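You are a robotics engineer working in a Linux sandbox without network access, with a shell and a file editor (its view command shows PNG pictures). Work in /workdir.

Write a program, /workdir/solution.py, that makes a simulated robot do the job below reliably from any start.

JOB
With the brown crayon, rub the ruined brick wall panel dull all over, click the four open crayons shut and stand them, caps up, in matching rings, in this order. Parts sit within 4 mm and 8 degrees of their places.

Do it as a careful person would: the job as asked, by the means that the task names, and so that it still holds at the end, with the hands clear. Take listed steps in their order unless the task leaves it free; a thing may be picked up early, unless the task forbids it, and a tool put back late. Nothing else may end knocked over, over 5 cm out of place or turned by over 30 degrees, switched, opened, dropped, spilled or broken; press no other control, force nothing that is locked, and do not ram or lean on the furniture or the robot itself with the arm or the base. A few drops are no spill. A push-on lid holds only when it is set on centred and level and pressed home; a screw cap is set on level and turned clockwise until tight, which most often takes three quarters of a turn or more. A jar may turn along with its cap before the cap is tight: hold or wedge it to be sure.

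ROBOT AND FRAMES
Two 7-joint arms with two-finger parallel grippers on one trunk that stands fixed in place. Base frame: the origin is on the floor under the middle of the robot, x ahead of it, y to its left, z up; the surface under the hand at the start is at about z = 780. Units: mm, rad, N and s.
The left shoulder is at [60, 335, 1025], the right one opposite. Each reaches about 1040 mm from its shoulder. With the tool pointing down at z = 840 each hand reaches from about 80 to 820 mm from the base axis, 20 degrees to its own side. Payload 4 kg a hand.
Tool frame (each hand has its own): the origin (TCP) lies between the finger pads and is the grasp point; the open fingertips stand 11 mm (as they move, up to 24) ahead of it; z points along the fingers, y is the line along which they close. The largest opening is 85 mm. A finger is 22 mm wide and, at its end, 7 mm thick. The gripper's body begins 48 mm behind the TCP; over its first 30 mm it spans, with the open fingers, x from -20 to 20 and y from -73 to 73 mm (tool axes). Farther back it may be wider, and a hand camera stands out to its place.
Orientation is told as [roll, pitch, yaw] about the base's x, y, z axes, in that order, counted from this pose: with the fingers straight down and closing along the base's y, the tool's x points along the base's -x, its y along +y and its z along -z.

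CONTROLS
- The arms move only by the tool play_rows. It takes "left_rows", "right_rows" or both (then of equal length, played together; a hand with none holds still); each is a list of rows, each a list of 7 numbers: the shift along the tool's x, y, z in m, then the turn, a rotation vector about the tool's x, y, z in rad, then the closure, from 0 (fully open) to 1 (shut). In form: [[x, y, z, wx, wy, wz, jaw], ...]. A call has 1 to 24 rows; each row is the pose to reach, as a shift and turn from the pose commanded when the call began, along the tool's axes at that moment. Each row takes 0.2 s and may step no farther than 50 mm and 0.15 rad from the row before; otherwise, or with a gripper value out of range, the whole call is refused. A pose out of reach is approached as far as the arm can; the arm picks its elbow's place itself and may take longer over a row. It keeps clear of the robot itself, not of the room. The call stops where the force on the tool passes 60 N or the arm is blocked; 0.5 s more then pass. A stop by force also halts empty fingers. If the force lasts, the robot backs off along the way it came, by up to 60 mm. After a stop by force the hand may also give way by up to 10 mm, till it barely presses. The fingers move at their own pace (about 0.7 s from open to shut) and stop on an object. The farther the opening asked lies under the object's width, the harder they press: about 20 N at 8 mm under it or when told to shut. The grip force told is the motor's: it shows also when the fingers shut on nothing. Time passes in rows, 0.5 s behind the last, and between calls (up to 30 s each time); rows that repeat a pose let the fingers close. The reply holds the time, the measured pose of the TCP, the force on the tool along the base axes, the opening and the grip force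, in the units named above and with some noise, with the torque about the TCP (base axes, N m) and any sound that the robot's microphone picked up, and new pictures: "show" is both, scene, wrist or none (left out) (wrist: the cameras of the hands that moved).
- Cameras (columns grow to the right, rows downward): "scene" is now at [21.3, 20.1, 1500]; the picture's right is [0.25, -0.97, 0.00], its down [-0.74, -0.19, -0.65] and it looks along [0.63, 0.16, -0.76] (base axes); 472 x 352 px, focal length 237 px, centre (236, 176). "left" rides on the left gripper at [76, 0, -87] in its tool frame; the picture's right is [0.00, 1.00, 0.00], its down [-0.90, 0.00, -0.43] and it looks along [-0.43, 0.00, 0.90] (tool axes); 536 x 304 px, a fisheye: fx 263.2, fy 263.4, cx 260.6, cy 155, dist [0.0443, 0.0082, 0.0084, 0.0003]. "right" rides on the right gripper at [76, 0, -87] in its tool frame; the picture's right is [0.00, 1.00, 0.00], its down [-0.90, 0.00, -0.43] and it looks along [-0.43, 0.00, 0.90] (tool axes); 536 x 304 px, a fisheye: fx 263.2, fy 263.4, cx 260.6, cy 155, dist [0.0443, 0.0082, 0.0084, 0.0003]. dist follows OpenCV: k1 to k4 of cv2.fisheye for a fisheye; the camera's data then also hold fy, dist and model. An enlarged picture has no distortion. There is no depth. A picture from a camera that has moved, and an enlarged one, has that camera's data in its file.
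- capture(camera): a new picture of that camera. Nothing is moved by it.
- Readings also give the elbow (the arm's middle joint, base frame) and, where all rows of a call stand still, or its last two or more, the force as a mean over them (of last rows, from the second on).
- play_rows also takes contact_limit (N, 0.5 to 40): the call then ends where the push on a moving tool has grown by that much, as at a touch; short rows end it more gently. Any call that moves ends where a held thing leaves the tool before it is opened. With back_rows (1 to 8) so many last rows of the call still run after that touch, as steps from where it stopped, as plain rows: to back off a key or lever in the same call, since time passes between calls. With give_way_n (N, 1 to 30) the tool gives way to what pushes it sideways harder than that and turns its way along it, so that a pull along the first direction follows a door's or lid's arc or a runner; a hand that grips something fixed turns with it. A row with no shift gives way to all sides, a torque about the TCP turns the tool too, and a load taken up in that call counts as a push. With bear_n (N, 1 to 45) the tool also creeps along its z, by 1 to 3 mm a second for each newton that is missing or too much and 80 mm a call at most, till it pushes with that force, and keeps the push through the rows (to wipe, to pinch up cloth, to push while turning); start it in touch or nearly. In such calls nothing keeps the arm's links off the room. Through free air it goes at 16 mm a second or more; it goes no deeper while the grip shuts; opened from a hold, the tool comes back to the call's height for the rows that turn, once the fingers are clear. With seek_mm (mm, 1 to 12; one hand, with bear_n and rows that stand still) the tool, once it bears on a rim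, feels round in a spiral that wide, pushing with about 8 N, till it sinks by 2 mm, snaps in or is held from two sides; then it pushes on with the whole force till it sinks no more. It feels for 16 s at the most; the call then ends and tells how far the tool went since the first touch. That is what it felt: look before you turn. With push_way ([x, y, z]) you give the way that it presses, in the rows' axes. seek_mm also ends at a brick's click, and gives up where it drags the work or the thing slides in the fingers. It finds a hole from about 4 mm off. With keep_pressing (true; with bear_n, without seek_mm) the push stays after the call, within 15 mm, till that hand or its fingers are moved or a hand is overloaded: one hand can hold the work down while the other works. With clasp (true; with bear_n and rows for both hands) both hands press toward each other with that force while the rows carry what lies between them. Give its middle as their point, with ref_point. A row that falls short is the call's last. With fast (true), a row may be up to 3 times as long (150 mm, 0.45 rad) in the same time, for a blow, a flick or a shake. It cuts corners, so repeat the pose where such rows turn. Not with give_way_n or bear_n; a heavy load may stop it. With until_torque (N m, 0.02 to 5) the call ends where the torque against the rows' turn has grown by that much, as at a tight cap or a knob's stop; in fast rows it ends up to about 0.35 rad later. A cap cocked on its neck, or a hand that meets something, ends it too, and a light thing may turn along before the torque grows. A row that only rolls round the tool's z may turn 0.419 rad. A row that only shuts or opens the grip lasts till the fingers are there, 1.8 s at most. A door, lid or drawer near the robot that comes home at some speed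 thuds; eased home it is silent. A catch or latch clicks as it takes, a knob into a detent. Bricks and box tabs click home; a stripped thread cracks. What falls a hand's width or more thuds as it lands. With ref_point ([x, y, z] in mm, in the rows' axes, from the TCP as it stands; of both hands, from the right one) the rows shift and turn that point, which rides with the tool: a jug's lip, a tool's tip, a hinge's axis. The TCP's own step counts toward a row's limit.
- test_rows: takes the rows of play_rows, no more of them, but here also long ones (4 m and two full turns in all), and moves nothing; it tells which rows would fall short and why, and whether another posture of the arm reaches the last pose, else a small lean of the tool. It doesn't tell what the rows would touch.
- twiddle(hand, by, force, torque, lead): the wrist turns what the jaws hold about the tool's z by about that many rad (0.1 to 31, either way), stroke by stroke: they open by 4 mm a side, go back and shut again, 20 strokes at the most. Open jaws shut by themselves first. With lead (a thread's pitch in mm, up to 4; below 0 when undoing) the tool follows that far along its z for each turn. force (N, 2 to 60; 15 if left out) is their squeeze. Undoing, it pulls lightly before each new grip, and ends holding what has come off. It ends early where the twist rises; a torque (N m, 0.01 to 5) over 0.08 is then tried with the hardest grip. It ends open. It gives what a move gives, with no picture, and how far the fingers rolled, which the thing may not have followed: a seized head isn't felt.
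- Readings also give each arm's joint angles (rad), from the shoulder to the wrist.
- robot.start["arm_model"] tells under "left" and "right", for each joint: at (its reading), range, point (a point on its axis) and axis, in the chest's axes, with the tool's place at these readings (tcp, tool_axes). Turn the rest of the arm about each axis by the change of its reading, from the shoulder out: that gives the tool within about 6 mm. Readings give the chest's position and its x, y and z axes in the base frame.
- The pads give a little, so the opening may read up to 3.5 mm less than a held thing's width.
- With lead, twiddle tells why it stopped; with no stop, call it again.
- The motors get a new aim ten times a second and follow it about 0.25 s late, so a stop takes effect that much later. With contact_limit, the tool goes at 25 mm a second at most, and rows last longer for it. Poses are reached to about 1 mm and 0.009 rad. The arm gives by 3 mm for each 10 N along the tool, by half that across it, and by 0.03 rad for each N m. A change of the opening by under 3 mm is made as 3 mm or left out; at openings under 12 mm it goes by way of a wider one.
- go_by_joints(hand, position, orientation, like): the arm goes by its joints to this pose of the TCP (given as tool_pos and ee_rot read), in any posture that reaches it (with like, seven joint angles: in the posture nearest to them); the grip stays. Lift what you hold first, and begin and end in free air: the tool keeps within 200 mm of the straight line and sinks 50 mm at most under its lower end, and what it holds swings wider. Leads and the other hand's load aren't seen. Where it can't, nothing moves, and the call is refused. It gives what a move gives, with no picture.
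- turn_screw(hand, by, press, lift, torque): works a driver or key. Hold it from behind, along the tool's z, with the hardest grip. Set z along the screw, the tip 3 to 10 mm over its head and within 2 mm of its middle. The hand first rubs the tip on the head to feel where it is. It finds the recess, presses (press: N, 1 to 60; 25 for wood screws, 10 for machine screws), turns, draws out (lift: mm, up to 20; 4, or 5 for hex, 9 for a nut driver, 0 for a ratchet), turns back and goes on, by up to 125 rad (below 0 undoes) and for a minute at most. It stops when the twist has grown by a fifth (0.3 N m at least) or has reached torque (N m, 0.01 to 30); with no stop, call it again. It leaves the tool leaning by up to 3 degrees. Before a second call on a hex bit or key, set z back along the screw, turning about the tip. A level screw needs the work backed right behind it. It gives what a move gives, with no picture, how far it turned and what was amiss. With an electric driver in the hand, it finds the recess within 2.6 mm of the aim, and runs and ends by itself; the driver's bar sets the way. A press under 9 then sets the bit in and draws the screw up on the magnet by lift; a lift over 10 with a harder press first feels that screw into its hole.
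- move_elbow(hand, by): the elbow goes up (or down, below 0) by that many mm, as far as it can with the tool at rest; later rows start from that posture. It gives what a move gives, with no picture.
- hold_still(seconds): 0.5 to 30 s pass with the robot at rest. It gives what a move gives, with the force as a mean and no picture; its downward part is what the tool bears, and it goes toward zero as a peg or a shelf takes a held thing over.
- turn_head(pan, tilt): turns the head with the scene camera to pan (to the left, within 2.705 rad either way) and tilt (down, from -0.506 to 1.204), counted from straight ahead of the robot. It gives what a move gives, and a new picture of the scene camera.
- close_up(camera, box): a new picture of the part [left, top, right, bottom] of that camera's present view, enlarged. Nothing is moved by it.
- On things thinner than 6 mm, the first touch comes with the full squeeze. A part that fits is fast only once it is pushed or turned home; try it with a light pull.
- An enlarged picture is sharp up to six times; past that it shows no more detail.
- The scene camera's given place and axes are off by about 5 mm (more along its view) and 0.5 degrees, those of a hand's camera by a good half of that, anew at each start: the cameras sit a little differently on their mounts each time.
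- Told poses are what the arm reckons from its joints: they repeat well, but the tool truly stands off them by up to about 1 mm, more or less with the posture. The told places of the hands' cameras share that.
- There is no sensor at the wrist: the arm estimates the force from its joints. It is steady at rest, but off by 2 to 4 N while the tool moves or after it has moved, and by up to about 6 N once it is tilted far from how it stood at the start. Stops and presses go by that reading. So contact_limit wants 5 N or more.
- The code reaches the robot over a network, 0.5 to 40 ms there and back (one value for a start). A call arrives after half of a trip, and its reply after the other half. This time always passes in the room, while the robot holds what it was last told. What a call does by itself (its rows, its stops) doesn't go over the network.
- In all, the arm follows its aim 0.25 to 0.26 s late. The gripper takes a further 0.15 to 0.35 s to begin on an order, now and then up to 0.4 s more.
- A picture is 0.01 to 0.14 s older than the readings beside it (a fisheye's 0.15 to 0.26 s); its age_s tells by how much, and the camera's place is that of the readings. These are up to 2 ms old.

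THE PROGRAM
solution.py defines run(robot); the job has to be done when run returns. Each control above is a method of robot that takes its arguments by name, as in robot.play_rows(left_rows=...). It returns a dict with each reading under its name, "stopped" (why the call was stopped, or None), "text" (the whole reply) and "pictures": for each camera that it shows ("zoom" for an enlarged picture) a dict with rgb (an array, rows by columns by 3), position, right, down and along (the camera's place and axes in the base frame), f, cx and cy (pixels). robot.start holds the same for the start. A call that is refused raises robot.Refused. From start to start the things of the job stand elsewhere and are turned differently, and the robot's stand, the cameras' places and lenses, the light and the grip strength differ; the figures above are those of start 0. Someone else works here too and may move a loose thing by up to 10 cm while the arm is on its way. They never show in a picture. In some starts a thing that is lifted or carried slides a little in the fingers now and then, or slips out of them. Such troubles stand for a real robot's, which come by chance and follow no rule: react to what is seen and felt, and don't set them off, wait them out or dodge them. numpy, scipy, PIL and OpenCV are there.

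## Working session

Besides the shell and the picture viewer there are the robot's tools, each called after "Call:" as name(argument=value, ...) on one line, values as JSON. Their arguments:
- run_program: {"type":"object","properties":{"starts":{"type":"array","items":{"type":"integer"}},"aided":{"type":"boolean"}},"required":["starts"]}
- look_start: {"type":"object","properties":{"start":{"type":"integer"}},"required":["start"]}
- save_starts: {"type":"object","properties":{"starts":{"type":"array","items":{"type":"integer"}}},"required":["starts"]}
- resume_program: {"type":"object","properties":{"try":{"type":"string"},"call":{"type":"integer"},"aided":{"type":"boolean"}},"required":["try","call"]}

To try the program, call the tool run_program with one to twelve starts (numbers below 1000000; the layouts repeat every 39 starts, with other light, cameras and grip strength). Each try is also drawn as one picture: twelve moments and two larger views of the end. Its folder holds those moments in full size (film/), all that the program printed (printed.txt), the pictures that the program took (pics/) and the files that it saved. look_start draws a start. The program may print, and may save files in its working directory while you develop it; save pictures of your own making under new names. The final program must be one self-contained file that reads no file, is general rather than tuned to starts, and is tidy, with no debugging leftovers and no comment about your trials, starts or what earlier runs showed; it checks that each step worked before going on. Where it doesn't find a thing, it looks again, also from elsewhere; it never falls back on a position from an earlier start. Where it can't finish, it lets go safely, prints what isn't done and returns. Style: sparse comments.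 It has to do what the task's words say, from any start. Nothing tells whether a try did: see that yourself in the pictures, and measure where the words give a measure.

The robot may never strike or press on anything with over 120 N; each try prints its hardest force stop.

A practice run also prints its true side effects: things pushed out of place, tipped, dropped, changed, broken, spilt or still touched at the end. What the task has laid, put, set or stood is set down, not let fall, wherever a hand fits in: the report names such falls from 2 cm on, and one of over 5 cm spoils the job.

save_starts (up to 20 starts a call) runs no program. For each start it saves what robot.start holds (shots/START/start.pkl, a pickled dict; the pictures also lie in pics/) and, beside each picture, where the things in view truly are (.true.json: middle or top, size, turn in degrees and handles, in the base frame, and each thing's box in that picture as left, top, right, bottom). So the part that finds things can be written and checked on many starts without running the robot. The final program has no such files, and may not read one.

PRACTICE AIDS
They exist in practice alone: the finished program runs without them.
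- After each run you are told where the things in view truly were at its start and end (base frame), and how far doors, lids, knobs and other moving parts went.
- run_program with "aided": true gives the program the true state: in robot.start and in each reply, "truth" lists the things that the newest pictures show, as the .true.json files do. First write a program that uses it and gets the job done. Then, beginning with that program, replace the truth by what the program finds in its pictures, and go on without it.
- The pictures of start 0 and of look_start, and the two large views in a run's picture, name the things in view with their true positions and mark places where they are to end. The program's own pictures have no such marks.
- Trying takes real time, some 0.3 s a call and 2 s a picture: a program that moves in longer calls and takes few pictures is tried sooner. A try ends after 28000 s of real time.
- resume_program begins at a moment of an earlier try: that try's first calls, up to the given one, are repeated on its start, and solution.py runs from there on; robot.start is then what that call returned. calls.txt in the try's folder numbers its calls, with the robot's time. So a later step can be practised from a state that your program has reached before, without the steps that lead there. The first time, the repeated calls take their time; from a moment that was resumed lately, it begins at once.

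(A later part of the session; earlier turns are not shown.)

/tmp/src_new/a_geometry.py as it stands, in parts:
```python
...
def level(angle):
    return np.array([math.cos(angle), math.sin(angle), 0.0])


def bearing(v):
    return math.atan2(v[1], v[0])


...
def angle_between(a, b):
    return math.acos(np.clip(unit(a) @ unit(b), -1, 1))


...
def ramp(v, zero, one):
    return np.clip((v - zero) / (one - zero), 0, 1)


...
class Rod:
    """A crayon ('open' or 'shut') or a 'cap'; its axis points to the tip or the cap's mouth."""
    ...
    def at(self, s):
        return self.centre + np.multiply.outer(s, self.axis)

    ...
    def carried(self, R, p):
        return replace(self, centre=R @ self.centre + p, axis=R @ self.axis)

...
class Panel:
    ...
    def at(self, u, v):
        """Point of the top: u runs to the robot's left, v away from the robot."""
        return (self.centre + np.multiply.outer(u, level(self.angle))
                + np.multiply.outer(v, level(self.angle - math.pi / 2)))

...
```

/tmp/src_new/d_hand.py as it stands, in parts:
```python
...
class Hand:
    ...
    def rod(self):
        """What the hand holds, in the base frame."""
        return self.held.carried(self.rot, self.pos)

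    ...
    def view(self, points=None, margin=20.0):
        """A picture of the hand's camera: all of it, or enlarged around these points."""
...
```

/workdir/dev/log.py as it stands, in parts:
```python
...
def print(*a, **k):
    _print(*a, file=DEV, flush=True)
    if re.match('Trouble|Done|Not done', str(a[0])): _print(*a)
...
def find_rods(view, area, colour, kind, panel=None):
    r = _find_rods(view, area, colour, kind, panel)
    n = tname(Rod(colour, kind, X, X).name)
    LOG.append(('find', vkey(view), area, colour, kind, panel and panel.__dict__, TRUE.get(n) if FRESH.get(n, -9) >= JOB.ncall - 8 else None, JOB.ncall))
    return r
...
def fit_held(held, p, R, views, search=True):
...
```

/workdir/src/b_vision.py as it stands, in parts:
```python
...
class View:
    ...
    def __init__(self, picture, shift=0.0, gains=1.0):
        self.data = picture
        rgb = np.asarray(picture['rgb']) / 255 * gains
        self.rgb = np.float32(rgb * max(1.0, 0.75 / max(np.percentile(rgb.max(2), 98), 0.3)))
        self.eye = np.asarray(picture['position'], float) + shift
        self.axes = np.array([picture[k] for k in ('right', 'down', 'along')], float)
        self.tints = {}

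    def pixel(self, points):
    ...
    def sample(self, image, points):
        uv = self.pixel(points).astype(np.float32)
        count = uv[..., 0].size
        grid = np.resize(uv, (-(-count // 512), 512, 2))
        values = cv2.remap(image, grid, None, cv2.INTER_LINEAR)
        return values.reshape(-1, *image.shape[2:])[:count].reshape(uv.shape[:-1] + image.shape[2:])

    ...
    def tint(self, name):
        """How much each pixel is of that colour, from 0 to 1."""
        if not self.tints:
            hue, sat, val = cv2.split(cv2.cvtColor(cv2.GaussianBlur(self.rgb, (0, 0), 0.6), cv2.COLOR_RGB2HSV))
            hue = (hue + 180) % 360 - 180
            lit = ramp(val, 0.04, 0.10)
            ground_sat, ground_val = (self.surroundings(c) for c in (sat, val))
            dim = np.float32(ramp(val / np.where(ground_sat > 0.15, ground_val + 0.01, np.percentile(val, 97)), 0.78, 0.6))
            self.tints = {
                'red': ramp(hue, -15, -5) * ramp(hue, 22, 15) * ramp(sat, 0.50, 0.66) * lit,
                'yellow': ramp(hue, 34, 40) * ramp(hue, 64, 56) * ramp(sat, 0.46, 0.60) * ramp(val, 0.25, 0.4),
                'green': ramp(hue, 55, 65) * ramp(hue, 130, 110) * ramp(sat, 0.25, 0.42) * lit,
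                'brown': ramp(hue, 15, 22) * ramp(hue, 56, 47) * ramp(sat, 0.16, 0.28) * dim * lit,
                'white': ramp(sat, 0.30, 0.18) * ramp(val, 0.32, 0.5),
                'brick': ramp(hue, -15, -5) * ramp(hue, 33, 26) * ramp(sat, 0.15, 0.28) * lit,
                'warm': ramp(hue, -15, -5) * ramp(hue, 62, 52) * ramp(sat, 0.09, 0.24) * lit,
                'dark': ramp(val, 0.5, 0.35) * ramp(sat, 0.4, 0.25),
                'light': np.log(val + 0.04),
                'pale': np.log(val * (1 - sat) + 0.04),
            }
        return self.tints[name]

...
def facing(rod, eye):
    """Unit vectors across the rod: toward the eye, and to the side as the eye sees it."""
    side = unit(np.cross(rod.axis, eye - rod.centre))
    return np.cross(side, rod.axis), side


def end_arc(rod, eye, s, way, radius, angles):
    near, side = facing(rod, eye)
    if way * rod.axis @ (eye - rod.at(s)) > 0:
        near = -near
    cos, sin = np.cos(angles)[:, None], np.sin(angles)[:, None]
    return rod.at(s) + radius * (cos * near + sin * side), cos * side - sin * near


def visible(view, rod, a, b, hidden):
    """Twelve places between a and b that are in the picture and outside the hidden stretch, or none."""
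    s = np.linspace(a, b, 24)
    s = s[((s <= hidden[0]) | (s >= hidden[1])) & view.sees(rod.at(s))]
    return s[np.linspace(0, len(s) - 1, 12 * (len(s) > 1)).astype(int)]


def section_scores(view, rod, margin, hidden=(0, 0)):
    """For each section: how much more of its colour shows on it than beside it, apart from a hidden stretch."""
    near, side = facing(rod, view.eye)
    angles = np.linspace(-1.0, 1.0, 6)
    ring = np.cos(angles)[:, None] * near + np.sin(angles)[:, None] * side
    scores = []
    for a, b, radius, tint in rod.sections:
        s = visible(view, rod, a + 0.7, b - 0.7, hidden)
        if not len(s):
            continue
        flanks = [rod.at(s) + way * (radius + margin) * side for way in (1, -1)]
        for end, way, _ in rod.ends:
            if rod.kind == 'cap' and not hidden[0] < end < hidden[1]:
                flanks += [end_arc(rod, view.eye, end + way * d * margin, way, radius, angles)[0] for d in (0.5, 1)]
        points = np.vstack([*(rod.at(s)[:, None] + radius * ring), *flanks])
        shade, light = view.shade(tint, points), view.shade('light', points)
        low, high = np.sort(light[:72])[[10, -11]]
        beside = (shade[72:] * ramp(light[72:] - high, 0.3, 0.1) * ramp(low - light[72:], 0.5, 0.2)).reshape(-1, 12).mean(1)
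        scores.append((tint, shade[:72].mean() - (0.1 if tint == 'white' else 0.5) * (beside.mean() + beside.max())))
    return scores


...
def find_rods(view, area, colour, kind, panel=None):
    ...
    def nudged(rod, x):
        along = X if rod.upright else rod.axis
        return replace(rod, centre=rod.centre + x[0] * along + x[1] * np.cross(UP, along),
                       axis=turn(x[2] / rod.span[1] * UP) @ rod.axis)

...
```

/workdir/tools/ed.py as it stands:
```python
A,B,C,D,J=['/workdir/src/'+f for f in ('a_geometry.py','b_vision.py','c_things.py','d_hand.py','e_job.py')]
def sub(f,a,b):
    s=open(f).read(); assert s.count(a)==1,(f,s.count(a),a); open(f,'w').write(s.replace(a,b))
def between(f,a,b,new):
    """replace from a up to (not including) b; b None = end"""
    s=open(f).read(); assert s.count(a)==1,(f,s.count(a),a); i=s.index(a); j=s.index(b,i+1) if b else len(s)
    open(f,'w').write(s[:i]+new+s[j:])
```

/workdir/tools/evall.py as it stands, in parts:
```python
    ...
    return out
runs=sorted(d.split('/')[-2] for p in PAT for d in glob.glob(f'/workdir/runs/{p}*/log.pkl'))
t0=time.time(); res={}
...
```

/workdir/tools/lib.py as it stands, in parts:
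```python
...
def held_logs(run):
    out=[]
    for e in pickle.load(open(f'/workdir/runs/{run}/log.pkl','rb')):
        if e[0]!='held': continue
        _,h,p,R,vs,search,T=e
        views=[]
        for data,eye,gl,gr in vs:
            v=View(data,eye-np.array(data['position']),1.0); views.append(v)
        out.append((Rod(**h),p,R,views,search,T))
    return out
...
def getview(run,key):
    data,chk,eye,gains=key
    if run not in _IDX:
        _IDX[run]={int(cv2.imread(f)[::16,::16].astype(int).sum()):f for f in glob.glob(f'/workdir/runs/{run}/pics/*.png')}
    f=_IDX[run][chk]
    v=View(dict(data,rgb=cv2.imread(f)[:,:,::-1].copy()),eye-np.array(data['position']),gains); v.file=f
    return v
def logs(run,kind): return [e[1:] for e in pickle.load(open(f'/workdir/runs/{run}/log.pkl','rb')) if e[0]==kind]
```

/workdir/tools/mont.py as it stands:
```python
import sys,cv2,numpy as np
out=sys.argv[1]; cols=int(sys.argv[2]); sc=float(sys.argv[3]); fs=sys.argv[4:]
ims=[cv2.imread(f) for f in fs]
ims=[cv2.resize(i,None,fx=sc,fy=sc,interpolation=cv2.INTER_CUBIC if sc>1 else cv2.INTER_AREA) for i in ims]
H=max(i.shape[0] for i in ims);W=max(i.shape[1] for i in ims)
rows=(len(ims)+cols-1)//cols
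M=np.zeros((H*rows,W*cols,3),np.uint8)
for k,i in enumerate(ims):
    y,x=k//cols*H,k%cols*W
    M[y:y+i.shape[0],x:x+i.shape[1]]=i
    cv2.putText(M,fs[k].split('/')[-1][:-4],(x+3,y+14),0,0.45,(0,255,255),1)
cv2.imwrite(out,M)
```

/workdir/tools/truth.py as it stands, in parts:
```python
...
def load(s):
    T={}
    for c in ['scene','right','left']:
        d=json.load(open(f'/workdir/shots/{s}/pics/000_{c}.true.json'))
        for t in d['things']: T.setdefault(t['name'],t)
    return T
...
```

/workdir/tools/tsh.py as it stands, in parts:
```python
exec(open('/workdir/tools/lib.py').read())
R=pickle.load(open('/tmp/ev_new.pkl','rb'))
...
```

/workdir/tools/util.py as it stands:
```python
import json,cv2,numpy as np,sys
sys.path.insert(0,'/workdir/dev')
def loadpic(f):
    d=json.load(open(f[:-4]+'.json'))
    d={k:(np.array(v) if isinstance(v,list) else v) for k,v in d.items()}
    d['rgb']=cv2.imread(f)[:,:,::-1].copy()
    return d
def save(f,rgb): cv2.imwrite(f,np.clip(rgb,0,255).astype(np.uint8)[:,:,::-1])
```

View /workdir/view/a.png

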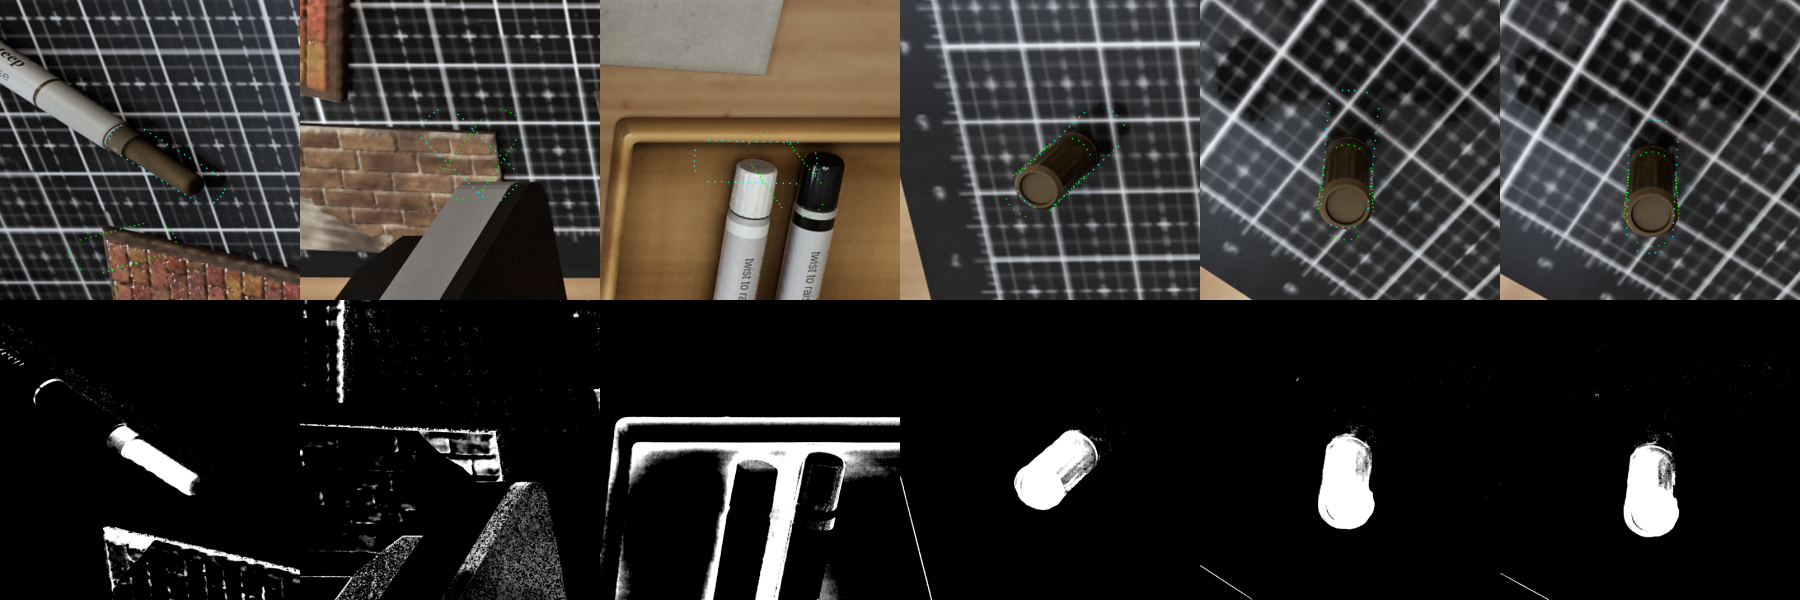

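```bash
cd /workdir; python3 - <<'E'
exec(open('/workdir/tools/ed.py').read())
sub(B,"""    scores = []
    for a, b, radius, tint in rod.sections:
        s = visible(view, rod, a + 0.7, b - 0.7, hidden)""","""    slant = angle_between(near, view.eye - rod.centre)
    scores = []
    for a, b, radius, tint in rod.sections:
        s = visible(view, rod, a + 0.7, b - 0.7, hidden)""")
sub(B,"""                flanks += [end_arc(rod, view.eye, end + way * d * margin, way, radius, angles)[0] for d in (0.5, 1)]
""","""                flanks += [end_arc(rod, view.eye, end + way * d * math.cos(slant), way, radius + d * math.sin(slant),
                                   angles)[0] for d in (margin / 2, margin)]
""")
E
cat > tools/evcap.py <<'E'
import sys,pickle,glob,time,os
SRC=sys.argv[1]; TAG=sys.argv[2]; PAT=sys.argv[3:]
exec(open('/workdir/tools/lib.py').read().replace("'/workdir/src/'",repr(SRC+'/')))
from multiprocessing import Pool
cv2.setNumThreads(1)
def one(run):
    out={}
    for i,e in enumerate(pickle.load(open(f'/workdir/runs/{run}/log.pkl','rb'))):
        if e[0]!='find' or e[4]!='cap': continue
        _,key,area,colour,kind,panel,T,n=e
        try: v=getview(run,key)
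        except KeyError: continue
        if 'zoom' not in v.file: continue
        r=sorted(find_rods(v,area,colour,kind,panel and Panel(**panel)),key=lambda t:-t[0])
        out[run,i]=(n,v.file,colour,T and (T['centre'],T['tilt']),[(float(s),x.centre,x.upright) for s,x in r[:8]],area)
    return out
runs=sorted(d.split('/')[-2] for p in PAT for d in glob.glob(f'/workdir/runs/{p}*/log.pkl'))
t0=time.time(); res={}
with Pool(2) as P:
    for o in P.imap_unordered(one,runs): res.update(o)
pickle.dump(res,open(f'/tmp/evc_{TAG}.pkl','wb')); print(len(res),time.time()-t0)
E
cat > tools/evcapcmp.py <<'E'
import sys,pickle,numpy as np
from collections import defaultdict
np.set_printoptions(precision=2,suppress=True,linewidth=170)
A,B=(pickle.load(open(f'/tmp/evc_{t}.pkl','rb')) for t in sys.argv[1:3])
def q(e):
    n,f,colour,T,r,area=e
    if not T: return None
    c=np.array(T[0]); mid=np.array([area[0]+area[1],area[2]+area[3]])/2; up=T[1]<45 or T[1]>135
    inside=np.linalg.norm(c[:2]-mid)<15
    ok=lambda p,u: np.linalg.norm(p[:2]-c[:2])<5.5 and u==up
    good=[(s,np.linalg.norm(p[:2]-c[:2])) for s,p,u in r if ok(p,u)]
    return inside,up,*max(good,default=(0,9)),max([s for s,p,u in r if not ok(p,u)],default=0)
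S=defaultdict(list)
for k in sorted(A):
    a,b=q(A[k]),q(B[k])
    if not a: continue
    if a[0]:
        S[A[k][2],a[1]].append((a[2],b[2],a[2]-a[4],b[2]-b[4],a[3],b[3]))
        if min(a[2],b[2])<0.5 or min(a[2]-a[4],b[2]-b[4])<0.08: print(k[0],A[k][1][-12:-4],A[k][2],'UP' if a[1] else 'ly',np.array(a[2:]),np.array(b[2:]))
    elif max(a[4],b[4])>0.55: print(k[0],A[k][1][-12:-4],A[k][2],'out',np.array(a[2:]),np.array(b[2:]))
for k in sorted(S):
    v=np.array(S[k]); print(k,len(v),'mean',v.mean(0),'min',v.min(0),'max',v.max(0)[4:])
E
python3 tools/evcap.py /workdir/bak/src_1025 old 032 033 038 && python3 tools/evcap.py /workdir/src new 032 033 038 && python3 tools/evcapcmp.py old new
```

```text
436 69.71816778182983
436 72.6105728149414
032_start112 033_zoom brown out [0.   9.   0.56] [0.   9.   0.57]
032_start115 301_zoom brown UP [0.   9.   0.58] [0.89 1.27 0.58]
032_start116 031_zoom brown out [0.   9.   0.56] [0.   9.   0.59]
032_start117 029_zoom brown UP [0.   9.   0.84] [0.83 5.27 0.79]
032_start117 048_zoom green ly [0. 9. 0.] [0. 9. 0.]
032_start119 031_zoom brown out [0.   9.   0.73] [0.   9.   0.74]
032_start121 041_zoom brown out [0.   9.   0.58] [0.   9.   0.57]
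033_start119 043_zoom brown UP [0.87 1.67 0.84] [0.88 3.21 0.84]
033_start122 026_zoom brown out [0.   9.   0.57] [0.   9.   0.57]
033_start125 031_zoom brown UP [0.57 3.17 0.78] [0.71 1.83 0.78]
033_start125 304_zoom brown UP [0.55 2.24 0.51] [0.85 0.   0.51]
033_start127 045_zoom brown UP [0.92 1.42 0.84] [0.94 1.65 0.86]
033_start129 031_zoom brown out [0.   9.   0.55] [0.   9.   0.56]
033_start131 354_zoom brown UP [0.   9.   0.61] [0.9  1.95 0.61]
038_start156 038_zoom brown UP [0.   9.   0.89] [0.  9.  0.9]
038_start158 047_zoom brown UP [0.   9.   0.82] [0.85 3.2  0.82]
038_start160 031_zoom brown out [0.   9.   0.58] [0.   9.   0.58]
038_start160 050_zoom brown UP [0.   9.   0.73] [0.84 3.2  0.73]
038_start160 367_zoom brown UP [0.47 4.13 0.64] [0.87 1.85 0.64]
038_start160 374_zoom brown UP [0.51 3.7  0.62] [0.64 4.34 0.62]
038_start160 378_zoom brown UP [0.   9.   0.51] [0.79 1.65 0.51]
038_start160 383_zoom brown UP [0.56 3.71 0.56] [0.75 2.18 0.56]
038_start160 387_zoom brown UP [0.52 3.67 0.56] [0.61 3.67 0.56]
('brown', False) 21 mean [0.88 0.89 0.49 0.47 1.17 1.18] min [0.61 0.6  0.21 0.22 0.08 0.36] max [2.29 2.46]
('brown', True) 77 mean [0.77 0.88 0.13 0.24 2.14 1.91] min [ 0.    0.   -0.89 -0.9   0.25  0.  ] max [9. 9.]
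('green', False) 104 mean [0.96 0.96 0.56 0.49 1.24 1.24] min [0. 0. 0. 0. 0. 0.] max [9. 9.]
('red', False) 95 mean [0.96 0.96 0.57 0.54 1.16 1.16] min [0.84 0.84 0.39 0.37 0.07 0.07] max [3.09 3.09]
('yellow', False) 78 mean [0.96 0.96 0.6  0.57 1.31 1.29] min [0.83 0.83 0.41 0.41 0.05 0.05] max [3.69 3.69]
```

```bash
cd /workdir; python3 - <<'E'
exec(open('/workdir/tools/ed.py').read())
sub(B,"along = X if rod.upright else rod.axis","along = level(bearing(view.eye - rod.centre)) if rod.upright else rod.axis")
E
python3 tools/evcap.py /workdir/src new2 032 033 038 && python3 tools/evcapcmp.py new new2 | grep -v " out "
```

```text
436 72.26782989501953
032_start117 029_zoom brown UP [0.83 5.27 0.79] [0.   9.   0.83]
032_start117 048_zoom green ly [0. 9. 0.] [0.   9.   0.16]
033_start119 043_zoom brown UP [0.88 3.21 0.84] [0.89 2.37 0.84]
033_start125 031_zoom brown UP [0.71 1.83 0.78] [0.79 5.29 0.78]
033_start127 045_zoom brown UP [0.94 1.65 0.86] [0.91 0.86 0.86]
038_start156 038_zoom brown UP [0.  9.  0.9] [0.87 3.1  0.9 ]
038_start158 047_zoom brown UP [0.85 3.2  0.82] [0.85 3.32 0.82]
038_start160 374_zoom brown UP [0.64 4.34 0.62] [0.81 2.49 0.62]
038_start160 387_zoom brown UP [0.61 3.67 0.56] [0.77 2.59 0.56]
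('brown', False) 21 mean [0.89 0.89 0.47 0.45 1.18 1.18] min [0.6  0.6  0.22 0.18 0.36 0.36] max [2.46 2.46]
('brown', True) 77 mean [0.88 0.89 0.24 0.25 1.91 1.83] min [ 0.    0.   -0.9  -0.83  0.    0.23] max [9. 9.]
('green', False) 104 mean [0.96 0.96 0.49 0.49 1.24 1.24] min [ 0.    0.    0.   -0.16  0.    0.  ] max [9. 9.]
('red', False) 95 mean [0.96 0.96 0.54 0.54 1.16 1.16] min [0.84 0.84 0.37 0.39 0.07 0.07] max [3.09 3.09]
('yellow', False) 78 mean [0.96 0.96 0.57 0.56 1.29 1.29] min [0.83 0.83 0.41 0.38 0.05 0.05] max [3.69 3.69]
```

```bash
cd /workdir; cat > /tmp/t2.py <<'E'
import sys,pickle,numpy as np,json
np.set_printoptions(precision=2,suppress=True,linewidth=170)
exec(open('/workdir/tools/evcapcmp.py').read().split("S=defaultdict")[0])
rows=[]
for k in sorted(B):
    b=q(B[k]); a=q(A[k])
    if not b or not b[0] or B[k][2]!='brown': continue
    eye=np.array(json.load(open(B[k][1][:-3]+'json'))['position']); c=np.array(B[k][3][0])
    d=eye-c
    rows.append((round(b[2]-b[4],2),round(a[2]-a[4],2),k[0],B[k][1][-12:-4],b[1],round(b[2],2),round(b[3],1),int(np.linalg.norm(d)),int(np.degrees(np.arccos(d[2]/np.linalg.norm(d))))))
for r in sorted(rows)[:30]: print(*r)
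E
python3 /tmp/t2.py old new2
```

```text
-0.83 -0.84 032_start117 029_zoom True 0 9 440 37
-0.03 -0.89 038_start156 038_zoom True 0.87 3.1 440 37
0.02 -0.2 033_start125 031_zoom True 0.79 5.3 442 37
0.03 -0.82 038_start158 047_zoom True 0.85 3.3 413 31
0.05 0.03 033_start119 043_zoom True 0.89 2.4 413 31
0.06 0.07 033_start127 045_zoom True 0.91 0.9 414 31
0.12 -0.73 038_start160 050_zoom True 0.85 3.2 396 27
0.12 0.13 033_start129 046_zoom True 0.86 2.2 396 27
0.13 0.12 033_start122 041_zoom True 0.93 3.5 398 28
0.15 0.14 033_start135 047_zoom True 0.93 1.5 400 28
0.16 0.13 038_start161 041_zoom True 0.95 2.6 398 28
0.16 0.14 033_start130 040_zoom True 0.95 1.2 399 28
0.16 0.15 032_start121 056_zoom True 0.92 2.5 396 27
0.16 0.15 033_start123 039_zoom True 0.9 3.3 389 26
0.18 -0.0 038_start160 383_zoom True 0.75 2.1 187 21
0.18 0.21 033_start122 353_zoom False 0.6 0.7 199 20
0.19 0.28 033_start128 383_zoom False 0.62 1.8 200 20
0.2 -0.11 038_start160 374_zoom True 0.81 2.5 188 21
0.2 0.2 038_start162 043_zoom True 0.96 0.7 389 26
0.21 -0.04 038_start160 387_zoom True 0.77 2.6 186 19
0.22 -0.16 038_start160 367_zoom True 0.86 1.9 187 21
0.22 0.15 033_start131 039_zoom True 0.96 2.0 390 25
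0.23 0.17 038_start160 413_zoom True 0.86 1.2 201 20
0.24 0.21 033_start119 309_zoom True 0.84 1.4 200 19
0.24 0.23 032_start112 303_zoom True 0.88 1.8 199 19
0.24 0.28 033_start129 415_zoom False 0.66 1.7 199 20
0.25 0.18 033_start123 297_zoom True 0.8 2.9 199 19
0.25 0.21 033_start131 361_zoom True 0.86 2.2 189 21
0.26 0.19 038_start156 365_zoom True 0.87 1.5 186 19
0.26 0.23 032_start110 309_zoom True 0.88 1.7 200 20
```

```bash
cd /workdir; python3 tools/evall.py /workdir/bak/src_1025 old held 038 && python3 tools/evall.py /workdir/src new held 038 && python3 tools/evcmp.py old new
```

```text
422 170.2782576084137
422 180.5350420475006
038_start160 399_zoom held brown cap 1 [0.   0.   7.24 7.24]
038_start160 544_zoom held yellow cap 2 [0.34 0.33 1.21 1.21]
038_start163 15_right held green cap 1 [0.   0.   2.42 2.42]
('held', 'brown', 'cap', 1) 10 mean [ 0.87  0.87 -2.74 -2.8 ] min [ 0.    0.   -7.24 -7.24]
('held', 'brown', 'cap', 2) 21 mean [ 0.8   0.8  -1.56 -1.56] min [ 0.65  0.65 -4.01 -4.01]
('held', 'brown', 'open', 1) 25 mean [ 0.99  0.99 -1.13 -1.13] min [ 0.92  0.92 -5.5  -5.5 ]
('held', 'brown', 'open', 2) 85 mean [ 0.73  0.73 -1.18 -1.18] min [ 0.4   0.4  -4.27 -4.27]
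('held', 'brown', 'shut', 1) 8 mean [ 0.96  0.96 -0.96 -0.96] min [ 0.95  0.95 -1.47 -1.47]
('held', 'brown', 'shut', 2) 16 mean [ 0.93  0.93 -0.67 -0.67] min [ 0.89  0.89 -1.39 -1.39]
('held', 'green', 'cap', 1) 16 mean [ 0.85  0.87 -0.94 -0.98] min [ 0.    0.   -2.42 -2.42]
('held', 'green', 'cap', 2) 16 mean [ 0.74  0.74 -1.33 -1.33] min [ 0.63  0.64 -2.86 -2.86]
('held', 'green', 'open', 1) 8 mean [ 0.98  0.98 -1.08 -1.08] min [ 0.95  0.95 -2.46 -2.46]
('held', 'green', 'open', 2) 16 mean [ 0.86  0.86 -1.59 -1.59] min [ 0.65  0.65 -3.23 -3.23]
('held', 'green', 'shut', 1) 8 mean [ 0.96  0.96 -1.23 -1.23] min [ 0.95  0.95 -2.49 -2.49]
('held', 'green', 'shut', 2) 18 mean [ 0.9   0.9  -0.91 -0.91] min [ 0.86  0.86 -1.62 -1.62]
('held', 'red', 'cap', 1) 16 mean [ 0.99  0.99 -0.93 -0.94] min [ 0.98  0.98 -1.89 -1.89]
('held', 'red', 'cap', 2) 20 mean [ 0.95  0.95 -1.61 -1.61] min [ 0.89  0.89 -2.92 -2.92]
('held', 'red', 'open', 1) 8 mean [ 1.    1.   -1.46 -1.46] min [ 1.    1.   -3.64 -3.64]
('held', 'red', 'open', 2) 20 mean [ 0.89  0.89 -1.68 -1.68] min [ 0.68  0.68 -2.25 -2.25]
('held', 'red', 'shut', 1) 8 mean [ 0.99  0.99 -1.46 -1.46] min [ 0.98  0.98 -4.18 -4.18]
('held', 'red', 'shut', 2) 18 mean [ 0.97  0.97 -0.84 -0.84] min [ 0.94  0.94 -2.04 -2.04]
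('held', 'yellow', 'cap', 1) 9 mean [ 0.87  0.84 -1.48 -1.5 ] min [ 0.81  0.68 -2.13 -2.25]
('held', 'yellow', 'cap', 2) 18 mean [ 0.58  0.58 -1.36 -1.36] min [ 0.34  0.33 -2.59 -2.59]
('held', 'yellow', 'open', 1) 16 mean [ 0.88  0.88 -1.52 -1.52] min [ 0.84  0.84 -3.57 -3.57]
('held', 'yellow', 'open', 2) 18 mean [ 0.78  0.78 -1.37 -1.37] min [ 0.56  0.56 -2.4  -2.4 ]
('held', 'yellow', 'shut', 1) 8 mean [ 0.91  0.91 -0.99 -0.99] min [ 0.86  0.86 -1.71 -1.71]
('held', 'yellow', 'shut', 2) 16 mean [ 0.88  0.88 -0.82 -0.82] min [ 0.86  0.86 -1.29 -1.29]
```

```bash
cd /workdir; grep -h "standing" runs/038_*/dev.txt | awk '{print $2,$3}' | sort | awk '{a[$1]=a[$1]" "$2} END{for(k in a)print k,a[k]}'; grep -c "heard snap" runs/038_*/dev.txt; grep -H "heard" runs/038_*/dev.txt | grep -v snap; grep -H "look .* False" runs/038_*/dev.txt | cut -c1-170
```

```text
brown  0.89 0.89 0.90 0.90 0.90 0.90 0.92 0.92
red  0.90 0.90 0.90 0.90 0.91 0.91 0.92 0.92
yellow  0.89 0.92 0.92 0.92 0.92 0.93 0.93 0.94
green  0.94 0.94 0.94 0.95 0.95 0.96 0.98 0.99
runs/038_start156/dev.txt:4
runs/038_start157/dev.txt:4
runs/038_start158/dev.txt:4
runs/038_start159/dev.txt:4
runs/038_start160/dev.txt:4
runs/038_start161/dev.txt:4
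runs/038_start162/dev.txt:4
runs/038_start163/dev.txt:4
runs/038_start156/dev.txt:[315 830s] look right brown cap False sc 0.81 [630.5 -90.2 806. ] UP err [-0.3  0.4  0. ] tilt 0/0 yaw -90.0
runs/038_start158/dev.txt:[323 862s] look right brown cap False sc 0.92 [ 681.2 -290.8  806. ] UP err [-1.5  0.1  0. ] tilt 0/0 yaw -90.0
runs/038_start159/dev.txt:[43 97s] look right brown crayon False sc 0.83 [ 530.5 -154.2  793.5] 51 err [0.8 1.2 0.5] axerr [-0.1  0.1 -0. ]
runs/038_start160/dev.txt:[314 840s] look right brown cap False sc 0.64 [ 629.3 -290.2  793.5] -56 err [ 0.3 -0.6 12.5] tilt 0/90 yaw -90.0
runs/038_start160/dev.txt:[321 844s] look right brown cap False sc 0.62 [ 632.5 -295.7  793.5] 122 err [-6.1 -1.1 12.5] tilt 0/90 yaw -90.0
runs/038_start160/dev.txt:[325 849s] look right brown cap False sc 0.51 [ 630.5 -292.9  793.5] -65 err [-2.7 -1.1 12.5] tilt 0/90 yaw -90.0
runs/038_start160/dev.txt:[330 853s] look right brown cap False sc 0.56 [ 631.1 -296.2  793.5] 115 err [-6.  -1.6 12.5] tilt 0/90 yaw -90.0
runs/038_start160/dev.txt:[355 886s] look right brown cap False sc 0.88 [ 364.4 -129.8  800. ] UP err [-0.4  0.2  0. ] tilt 0/0 yaw -26.0
```

```bash
cd /workdir; grep -h "held green cap n1" runs/038_start163/dev.txt | cut -c1-150; for n in "yellow cap n2" "green cap n2" "brown cap n2" "yellow crayon n2" "brown crayon n2"; do echo "$n: $(grep -H "held $n" runs/03[238]_*/dev.txt | sed 's/runs.\([^/]*\).*sc \([-0-9.]*\).*/\2:\1/' | sort | head -12 | tr '\n' ' ')"; done; sed -n 1,22p runs/038_start159/dev.txt | cut -c1-200; R=runs/038_start160; python3 tools/mont.py view/a.png 4 0.6 $R/pics/529_zoom.png $R/pics/530_zoom.png $R/pics/535_zoom.png $R/pics/536_zoom.png $R/pics/540_zoom.png $R/pics/541_zoom.png $R/pics/543_zoom.png $R/pics/544_zoom.png
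```

```text
[476 1074s]    held green cap n1 sc 0.97 prior-true [ 0.1  0.8 -0.2  0.1  0. ] fit-true [-1.   0.7 -0.   0.   0.1] 
[512 1131s]    held green cap n1 sc 0.90 prior-true [ 1.2 -0.4 -0.1 -0.1  0. ] fit-true [-0.8  0.5 -0.2  0.3 -0. ] 
yellow cap n2: 0.29:033_start123 0.33:033_start123 0.34:038_start160 0.36:038_start160 0.36:038_start160 0.37:033_start127 0.37:033_start127 0.40:033_start123 0.50:033_start125 0.51:033_start129 0.52:032_start112 0.52:032_start115 
green cap n2: 0.35:033_start122 0.42:032_start112 0.44:033_start122 0.46:033_start122 0.47:033_start122 0.48:032_start112 0.63:033_start119 0.63:033_start122 0.63:038_start160 0.65:033_start119 0.67:038_start161 0.68:033_start125 
brown cap n2: 0.58:033_start123 0.62:033_start122 0.63:033_start119 0.65:038_start156 0.66:033_start131 0.67:033_start128 0.67:033_start128 0.67:038_start156 0.68:032_start110 0.68:033_start123 0.68:033_start128 0.68:033_start129 
yellow crayon n2: 0.56:038_start160 0.61:038_start160 0.62:033_start119 0.62:038_start160 0.63:033_start119 0.63:038_start161 0.65:038_start162 0.66:032_start110 0.66:032_start112 0.66:033_start119 0.66:033_start126 0.67:038_start162 
brown crayon n2: 0.33:033_start129 0.34:033_start128 0.36:033_start128 0.37:033_start129 0.39:033_start129 0.40:038_start158 0.40:038_start158 0.41:032_start113 0.41:032_start115 0.41:033_start131 0.42:032_start113 0.42:032_start115 
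[3 8s] calib left [ 1.2 -0.3 -3.3] q [-0.1  0.4 -0.9  2.2  0.5  0.8  1.9]
[9 20s] calib right [ 0.9  0.6 -0.4] q [-0.2  0.4 -1.   2.2  0.5  0.8  1.8]
[17 34s] note stand  [660.2 146.  834. ]  err [0.2 1. ]
[18 34s] note panel  [662.8 -92.9 793. ] 75.9 err [-0.2  2.1]
[19 34s] note brown crayon open [ 529.4 -153.1  793.5] -132 err [-0.4  0.9  0.5] axerr [ 74.5 -86.4   0.6]
[20 34s] note green crayon open [499.1 116.  793.5] -90 err [0.9 1.  0.5] axerr [0. 0. 0.]
[21 34s] note red crayon open [554.6 116.  793.5] -90 err [0.3 1.  0.5] axerr [0. 0. 0.]
[24 34s] note green cap cap [514.2  -9.2 793.5] -89 err [0.7 0.8 0.5] tilt 90/90 yaw 90.0
[25 34s] note red cap cap [630.2  41.  793.5] -91 err [-0.3  1.   0.5] tilt 90/90 yaw 90.0
[30 75s] note yellow crayon open [ 774.8 -219.8  793.5] -90 err [-0.1  0.3  0.5] tilt 90/90 yaw 0.0
[31 75s] note brown cap cap [ 629.5 -240.5  806. ] UP err [ 0.7  0.2 -0. ] tilt 0/0 yaw -90.0
[32 75s] note yellow cap cap [ 699.5 -209.8  793.5] -91 err [0.1 0.6 0.5] tilt 90/90 yaw 90.0
[36 88s] redness right (590, -150) [[34, 36, 38, 46, 40], [35, 30, 43, 51, 44], [31, 28, 43, 44, 51], [21, 30, 31, 37, 46], [29, 31, 31, 31, 32]]
[36 88s] == rub right
[37 88s] noreach right hand would fall short: row 6, 7, 8, 9, 10, 11, 12 (row 6: joint 6, 7 at its end (1 is at the shoulder); short by 9.0 mm and 2.025 rad; another p
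[38 88s] noreach right hand would fall short: row 6, 7, 8, 9 (row 6: joint 6, 7 at its end (1 is at the shoulder); short by 7.0 mm and 1.745 rad; another posture of th
[43 97s] look right brown crayon False sc 0.83 [ 530.5 -154.2  793.5] 51 err [0.8 1.2 0.5] axerr [-0.1  0.1 -0. ]
[47 102s] look right brown crayon True sc 0.84 [ 530.3 -154.   793.5] 51 err [0.8 1.  0.5] axerr [-0.2 -0.1  0. ]
[51 109s]   feel right True short [-0.4 -0.2  8.3] z 810.3 F [ 1.3 -0.8 -1. ] [ 1.  -0.3  1.1] 
[54 113s] took right brown crayon roll 0.0 gap 14.0 40.3 [ 0. -0. 18.] [10. -0.  0.] q [ 0.1  0.7 -0.4  1.6  0.4  0.9  0.2]
[54 113s] == lay right
[58 120s]    held brown crayon n1 sc 0.92 prior-true [-0.8 -0.   0.2  0.4  0.1] fit-true [ 0.2 -1.2  0.3  1.3  0.1] 28.0
```

View /workdir/view/a.png

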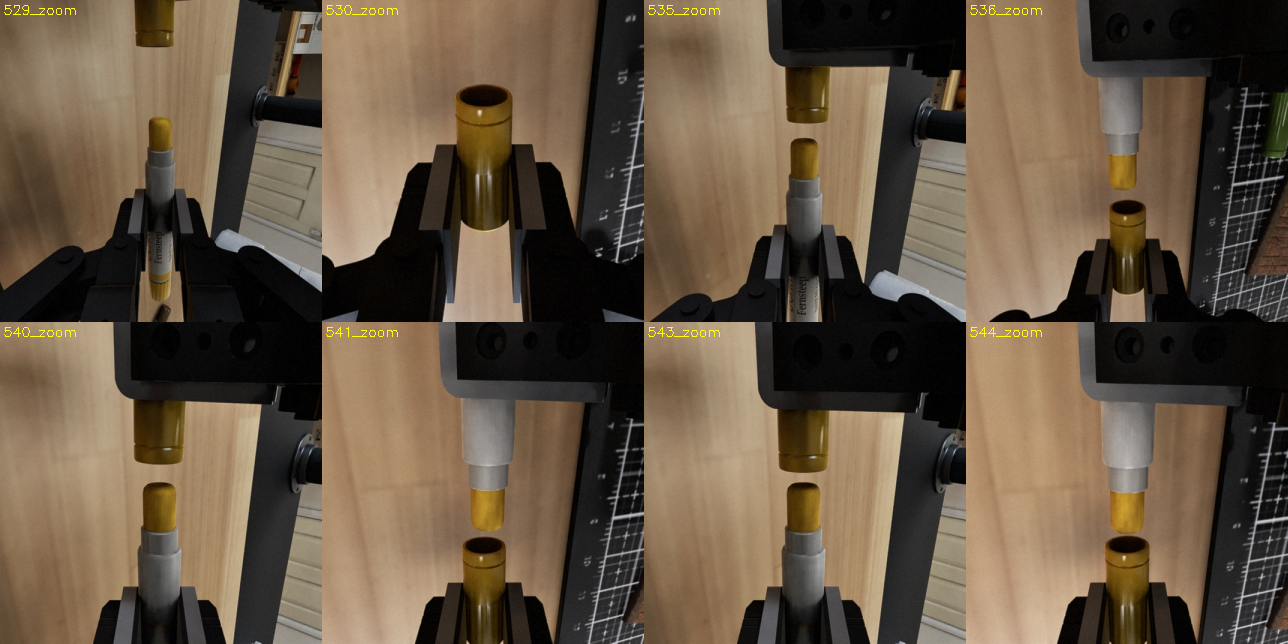

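```bash
cd /workdir; cat > /tmp/t3.py <<'E'
exec(open('/workdir/tools/lib.py').read())
from collections import defaultdict
S=defaultdict(list)
for d in sorted(glob.glob('/workdir/runs/03[38]_*/log.pkl')):
    run=d.split('/')[-2]
    for h,p,R,vs,search,T,n in logs(run,'held'):
        if h['kind']!='cap' or h['colour'] not in('yellow','brown','green') or len(vs)!=2 or not search: continue
        try: vv=[getview(run,k) for k in vs]
        except KeyError: continue
        s,x=fit_held(Rod(**h),p,R,vv,search)
        rod=x.carried(R,p)
        out=[]
        for v in vv:
            near,side=facing(rod,v.eye); a=np.linspace(-0.8,0.8,7)
            pts=rod.at(np.linspace(8,18,8))[:,None]+7.5*(np.cos(a)[:,None]*near+np.sin(a)[:,None]*side)
            hsv=cv2.cvtColor(v.sample(v.rgb,pts),cv2.COLOR_RGB2HSV).reshape(-1,3)
            out.append(np.median(hsv,0))
        print(h['colour'],run,round(float(s),2),*out)
E
python3 /tmp/t3.py | sort | awk '$1!="green" || $3<0.7'
```

```text
brown 033_start114 0.85 [33.97  0.5   0.24] [32.92  0.46  0.16]
brown 033_start119 0.77 [33.77  0.64  0.14] [30.71  0.6   0.11]
brown 033_start122 0.7 [34.64  0.61  0.14] [31.18  0.62  0.1 ]
brown 033_start123 0.82 [32.75  0.66  0.12] [33.2   0.61  0.11]
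brown 033_start125 0.83 [34.65  0.5   0.23] [32.37  0.66  0.14]
brown 033_start126 0.77 [35.48  0.57  0.16] [34.38  0.56  0.1 ]
brown 033_start127 0.81 [33.48  0.55  0.14] [31.57  0.56  0.09]
brown 033_start128 0.68 [34.93  0.57  0.14] [32.53  0.59  0.09]
brown 033_start129 0.75 [33.78  0.54  0.15] [32.22  0.56  0.09]
brown 033_start131 0.82 [33.56  0.63  0.15] [32.63  0.6   0.11]
brown 033_start135 0.91 [33.04  0.53  0.26] [32.63  0.52  0.16]
brown 038_start156 0.78 [34.69  0.6   0.15] [32.15  0.61  0.13]
brown 038_start157 0.85 [34.41  0.5   0.24] [31.92  0.51  0.13]
brown 038_start158 0.79 [34.25  0.56  0.27] [33.05  0.52  0.13]
brown 038_start159 0.83 [33.96  0.47  0.3 ] [33.66  0.43  0.14]
brown 038_start160 0.83 [33.74  0.55  0.23] [33.22  0.48  0.12]
brown 038_start161 0.89 [35.66  0.49  0.26] [33.13  0.53  0.15]
brown 038_start162 0.81 [34.79  0.51  0.28] [32.83  0.52  0.17]
brown 038_start163 0.84 [35.15  0.5   0.26] [33.38  0.53  0.15]
green 033_start119 0.65 [79.75  0.74  0.2 ] [79.97  0.68  0.14]
green 033_start122 0.44 [83.32  0.75  0.18] [80.75  0.69  0.1 ]
green 033_start122 0.64 [82.8   0.73  0.2 ] [83.11  0.74  0.1 ]
green 033_start125 0.68 [82.22  0.72  0.19] [79.36  0.73  0.1 ]
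green 038_start160 0.68 [82.2   0.72  0.18] [84.22  0.69  0.08]
yellow 033_start114 0.66 [40.8   0.81  0.57] [39.88  0.85  0.33]
yellow 033_start119 0.6 [40.43  0.83  0.54] [39.48  0.86  0.32]
yellow 033_start122 0.57 [40.32  0.84  0.48] [39.17  0.85  0.31]
yellow 033_start123 0.64 [40.48  0.85  0.54] [39.54  0.86  0.37]
yellow 033_start125 0.61 [40.52  0.83  0.51] [38.27  0.88  0.33]
yellow 033_start126 0.63 [41.08  0.82  0.53] [40.    0.84  0.36]
yellow 033_start127 0.37 [40.98  0.83  0.47] [39.26  0.85  0.25]
yellow 033_start128 0.59 [41.2   0.82  0.52] [39.77  0.87  0.32]
yellow 033_start129 0.51 [40.61  0.82  0.51] [40.01  0.87  0.32]
yellow 033_start131 0.66 [40.45  0.84  0.52] [39.71  0.84  0.32]
yellow 033_start135 0.67 [40.48  0.83  0.53] [38.99  0.86  0.35]
yellow 038_start156 0.65 [40.99  0.83  0.53] [39.15  0.86  0.33]
yellow 038_start157 0.67 [41.06  0.82  0.54] [39.17  0.85  0.29]
yellow 038_start158 0.52 [41.07  0.86  0.44] [38.67  0.89  0.27]
yellow 038_start159 0.7 [41.45  0.8   0.62] [39.98  0.83  0.33]
yellow 038_start160 0.41 [41.61  0.86  0.41] [36.66  0.86  0.21]
yellow 038_start161 0.6 [40.08  0.83  0.5 ] [38.74  0.88  0.3 ]
yellow 038_start162 0.64 [40.15  0.81  0.57] [38.52  0.88  0.35]
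yellow 038_start163 0.69 [40.55  0.82  0.57] [39.24  0.87  0.34]
```

```bash
cd /workdir; cp -r src bak/src_1130; python3 - <<'E'
exec(open('/workdir/tools/ed.py').read())
sub(B,"""                'yellow': ramp(hue, 34, 40) * ramp(hue, 64, 56) * ramp(sat, 0.46, 0.60) * ramp(val, 0.25, 0.4),
""","""                'yellow': ramp(hue, 64, 56) * np.maximum(bright_yellow, shaded_yellow),
""")
sub(B,"""            self.tints = {
""","""            bright_yellow = ramp(hue, 34, 40) * ramp(sat, 0.46, 0.60) * ramp(val, 0.25, 0.4)
            shaded_yellow = ramp(hue, 33, 38) * ramp(sat, 0.76, 0.83) * ramp(val, 0.10, 0.18)
            self.tints = {
""")
E
(python3 tools/evall.py /workdir/bak/src_1130 old held,find,ring 038 033_start123 033_start127 033_start122 033_start129 && python3 tools/evall.py /workdir/src new held,find,ring 038 033_start123 033_start127 033_start122 033_start129 && python3 tools/evcmp.py old new) > /tmp/cmp.txt 2>&1; grep yellow /tmp/cmp.txt
```

```text
Still running in the background as job /tmp/bash_jobs.1000/e7285823ba70 (pid 10735).
```

```bash
cd /workdir; grep "yellow\|Error\|^[0-9]* [0-9.]*$" /tmp/cmp.txt; python3 -m pyflakes solution.py 2>&1 | head; awk 'length>120{print FILENAME": "FNR": "length}' src/*.py
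```

```text
1240 474.7661397457123
1240 471.09290742874146
033_start122 757_zoom yellow open in [0.5  0.49] [0.5  0.49]
033_start123 915_zoom yellow open in [0.54 0.26] [0.54 0.26]
033_start127 760_zoom yellow open in [0.48 0.27] [0.48 0.27]
033_start129 822_zoom yellow open in [0.47 0.42] [0.47 0.42]
038_start156 769_zoom yellow open in [0.51 0.33] [0.51 0.33]
038_start157 728_zoom yellow open in [0.51 0.17] [0.51 0.17]
038_start158 755_zoom yellow open in [0.53 0.27] [0.53 0.27]
038_start159 761_zoom yellow open in [0.51 0.24] [0.51 0.24]
038_start160 544_zoom held yellow cap 2 [0.33 0.39 1.21 1.21]
038_start160 788_zoom yellow open in [0.49 0.4 ] [0.47 0.4 ]
038_start161 739_zoom yellow open in [0.46 0.43] [0.46 0.43]
038_start162 764_zoom yellow open in [0.48 0.27] [0.48 0.27]
038_start163 744_zoom yellow open in [0.5 0.4] [0.5  0.41]
('find', 'yellow', 'cap') 27 mean [0.98 0.98 0.67 0.67] min [0.95 0.95 0.5  0.51]
('find', 'yellow', 'open') 54 mean [0.78 0.78 0.51 0.52] min [0.46 0.46 0.   0.  ]
('find', 'yellow', 'shut') 16 mean [0.83 0.83 0.58 0.58] min [0.79 0.79 0.4  0.4 ]
('held', 'yellow', 'cap', 1) 16 mean [ 0.85  0.92 -1.22 -1.14] min [ 0.68  0.85 -2.25 -2.14]
('held', 'yellow', 'cap', 2) 27 mean [ 0.57  0.72 -1.32 -1.29] min [ 0.33  0.39 -2.59 -2.7 ]
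('held', 'yellow', 'open', 1) 25 mean [ 0.89  0.93 -1.5  -1.46] min [ 0.84  0.88 -3.57 -2.82]
('held', 'yellow', 'open', 2) 27 mean [ 0.8   0.84 -1.31 -1.3 ] min [ 0.56  0.63 -2.4  -2.4 ]
('held', 'yellow', 'shut', 1) 16 mean [ 0.9   0.94 -0.82 -0.85] min [ 0.84  0.84 -1.71 -1.71]
('held', 'yellow', 'shut', 2) 27 mean [ 0.87  0.92 -1.02 -1.02] min [ 0.85  0.9  -2.13 -2.13]
('ring', 'yellow') 47 mean [0.91 0.91 0.   0.  ] min [0.78 0.8  0.   0.  ]
python3.13: No module named pyflakes
src/b_vision.py: 43: 123
src/b_vision.py: 229: 124
src/b_vision.py: 391: 124
src/d_hand.py: 215: 123
src/e_job.py: 117: 123
src/e_job.py: 368: 123
src/e_job.py: 503: 123
src/e_job.py: 643: 122
```

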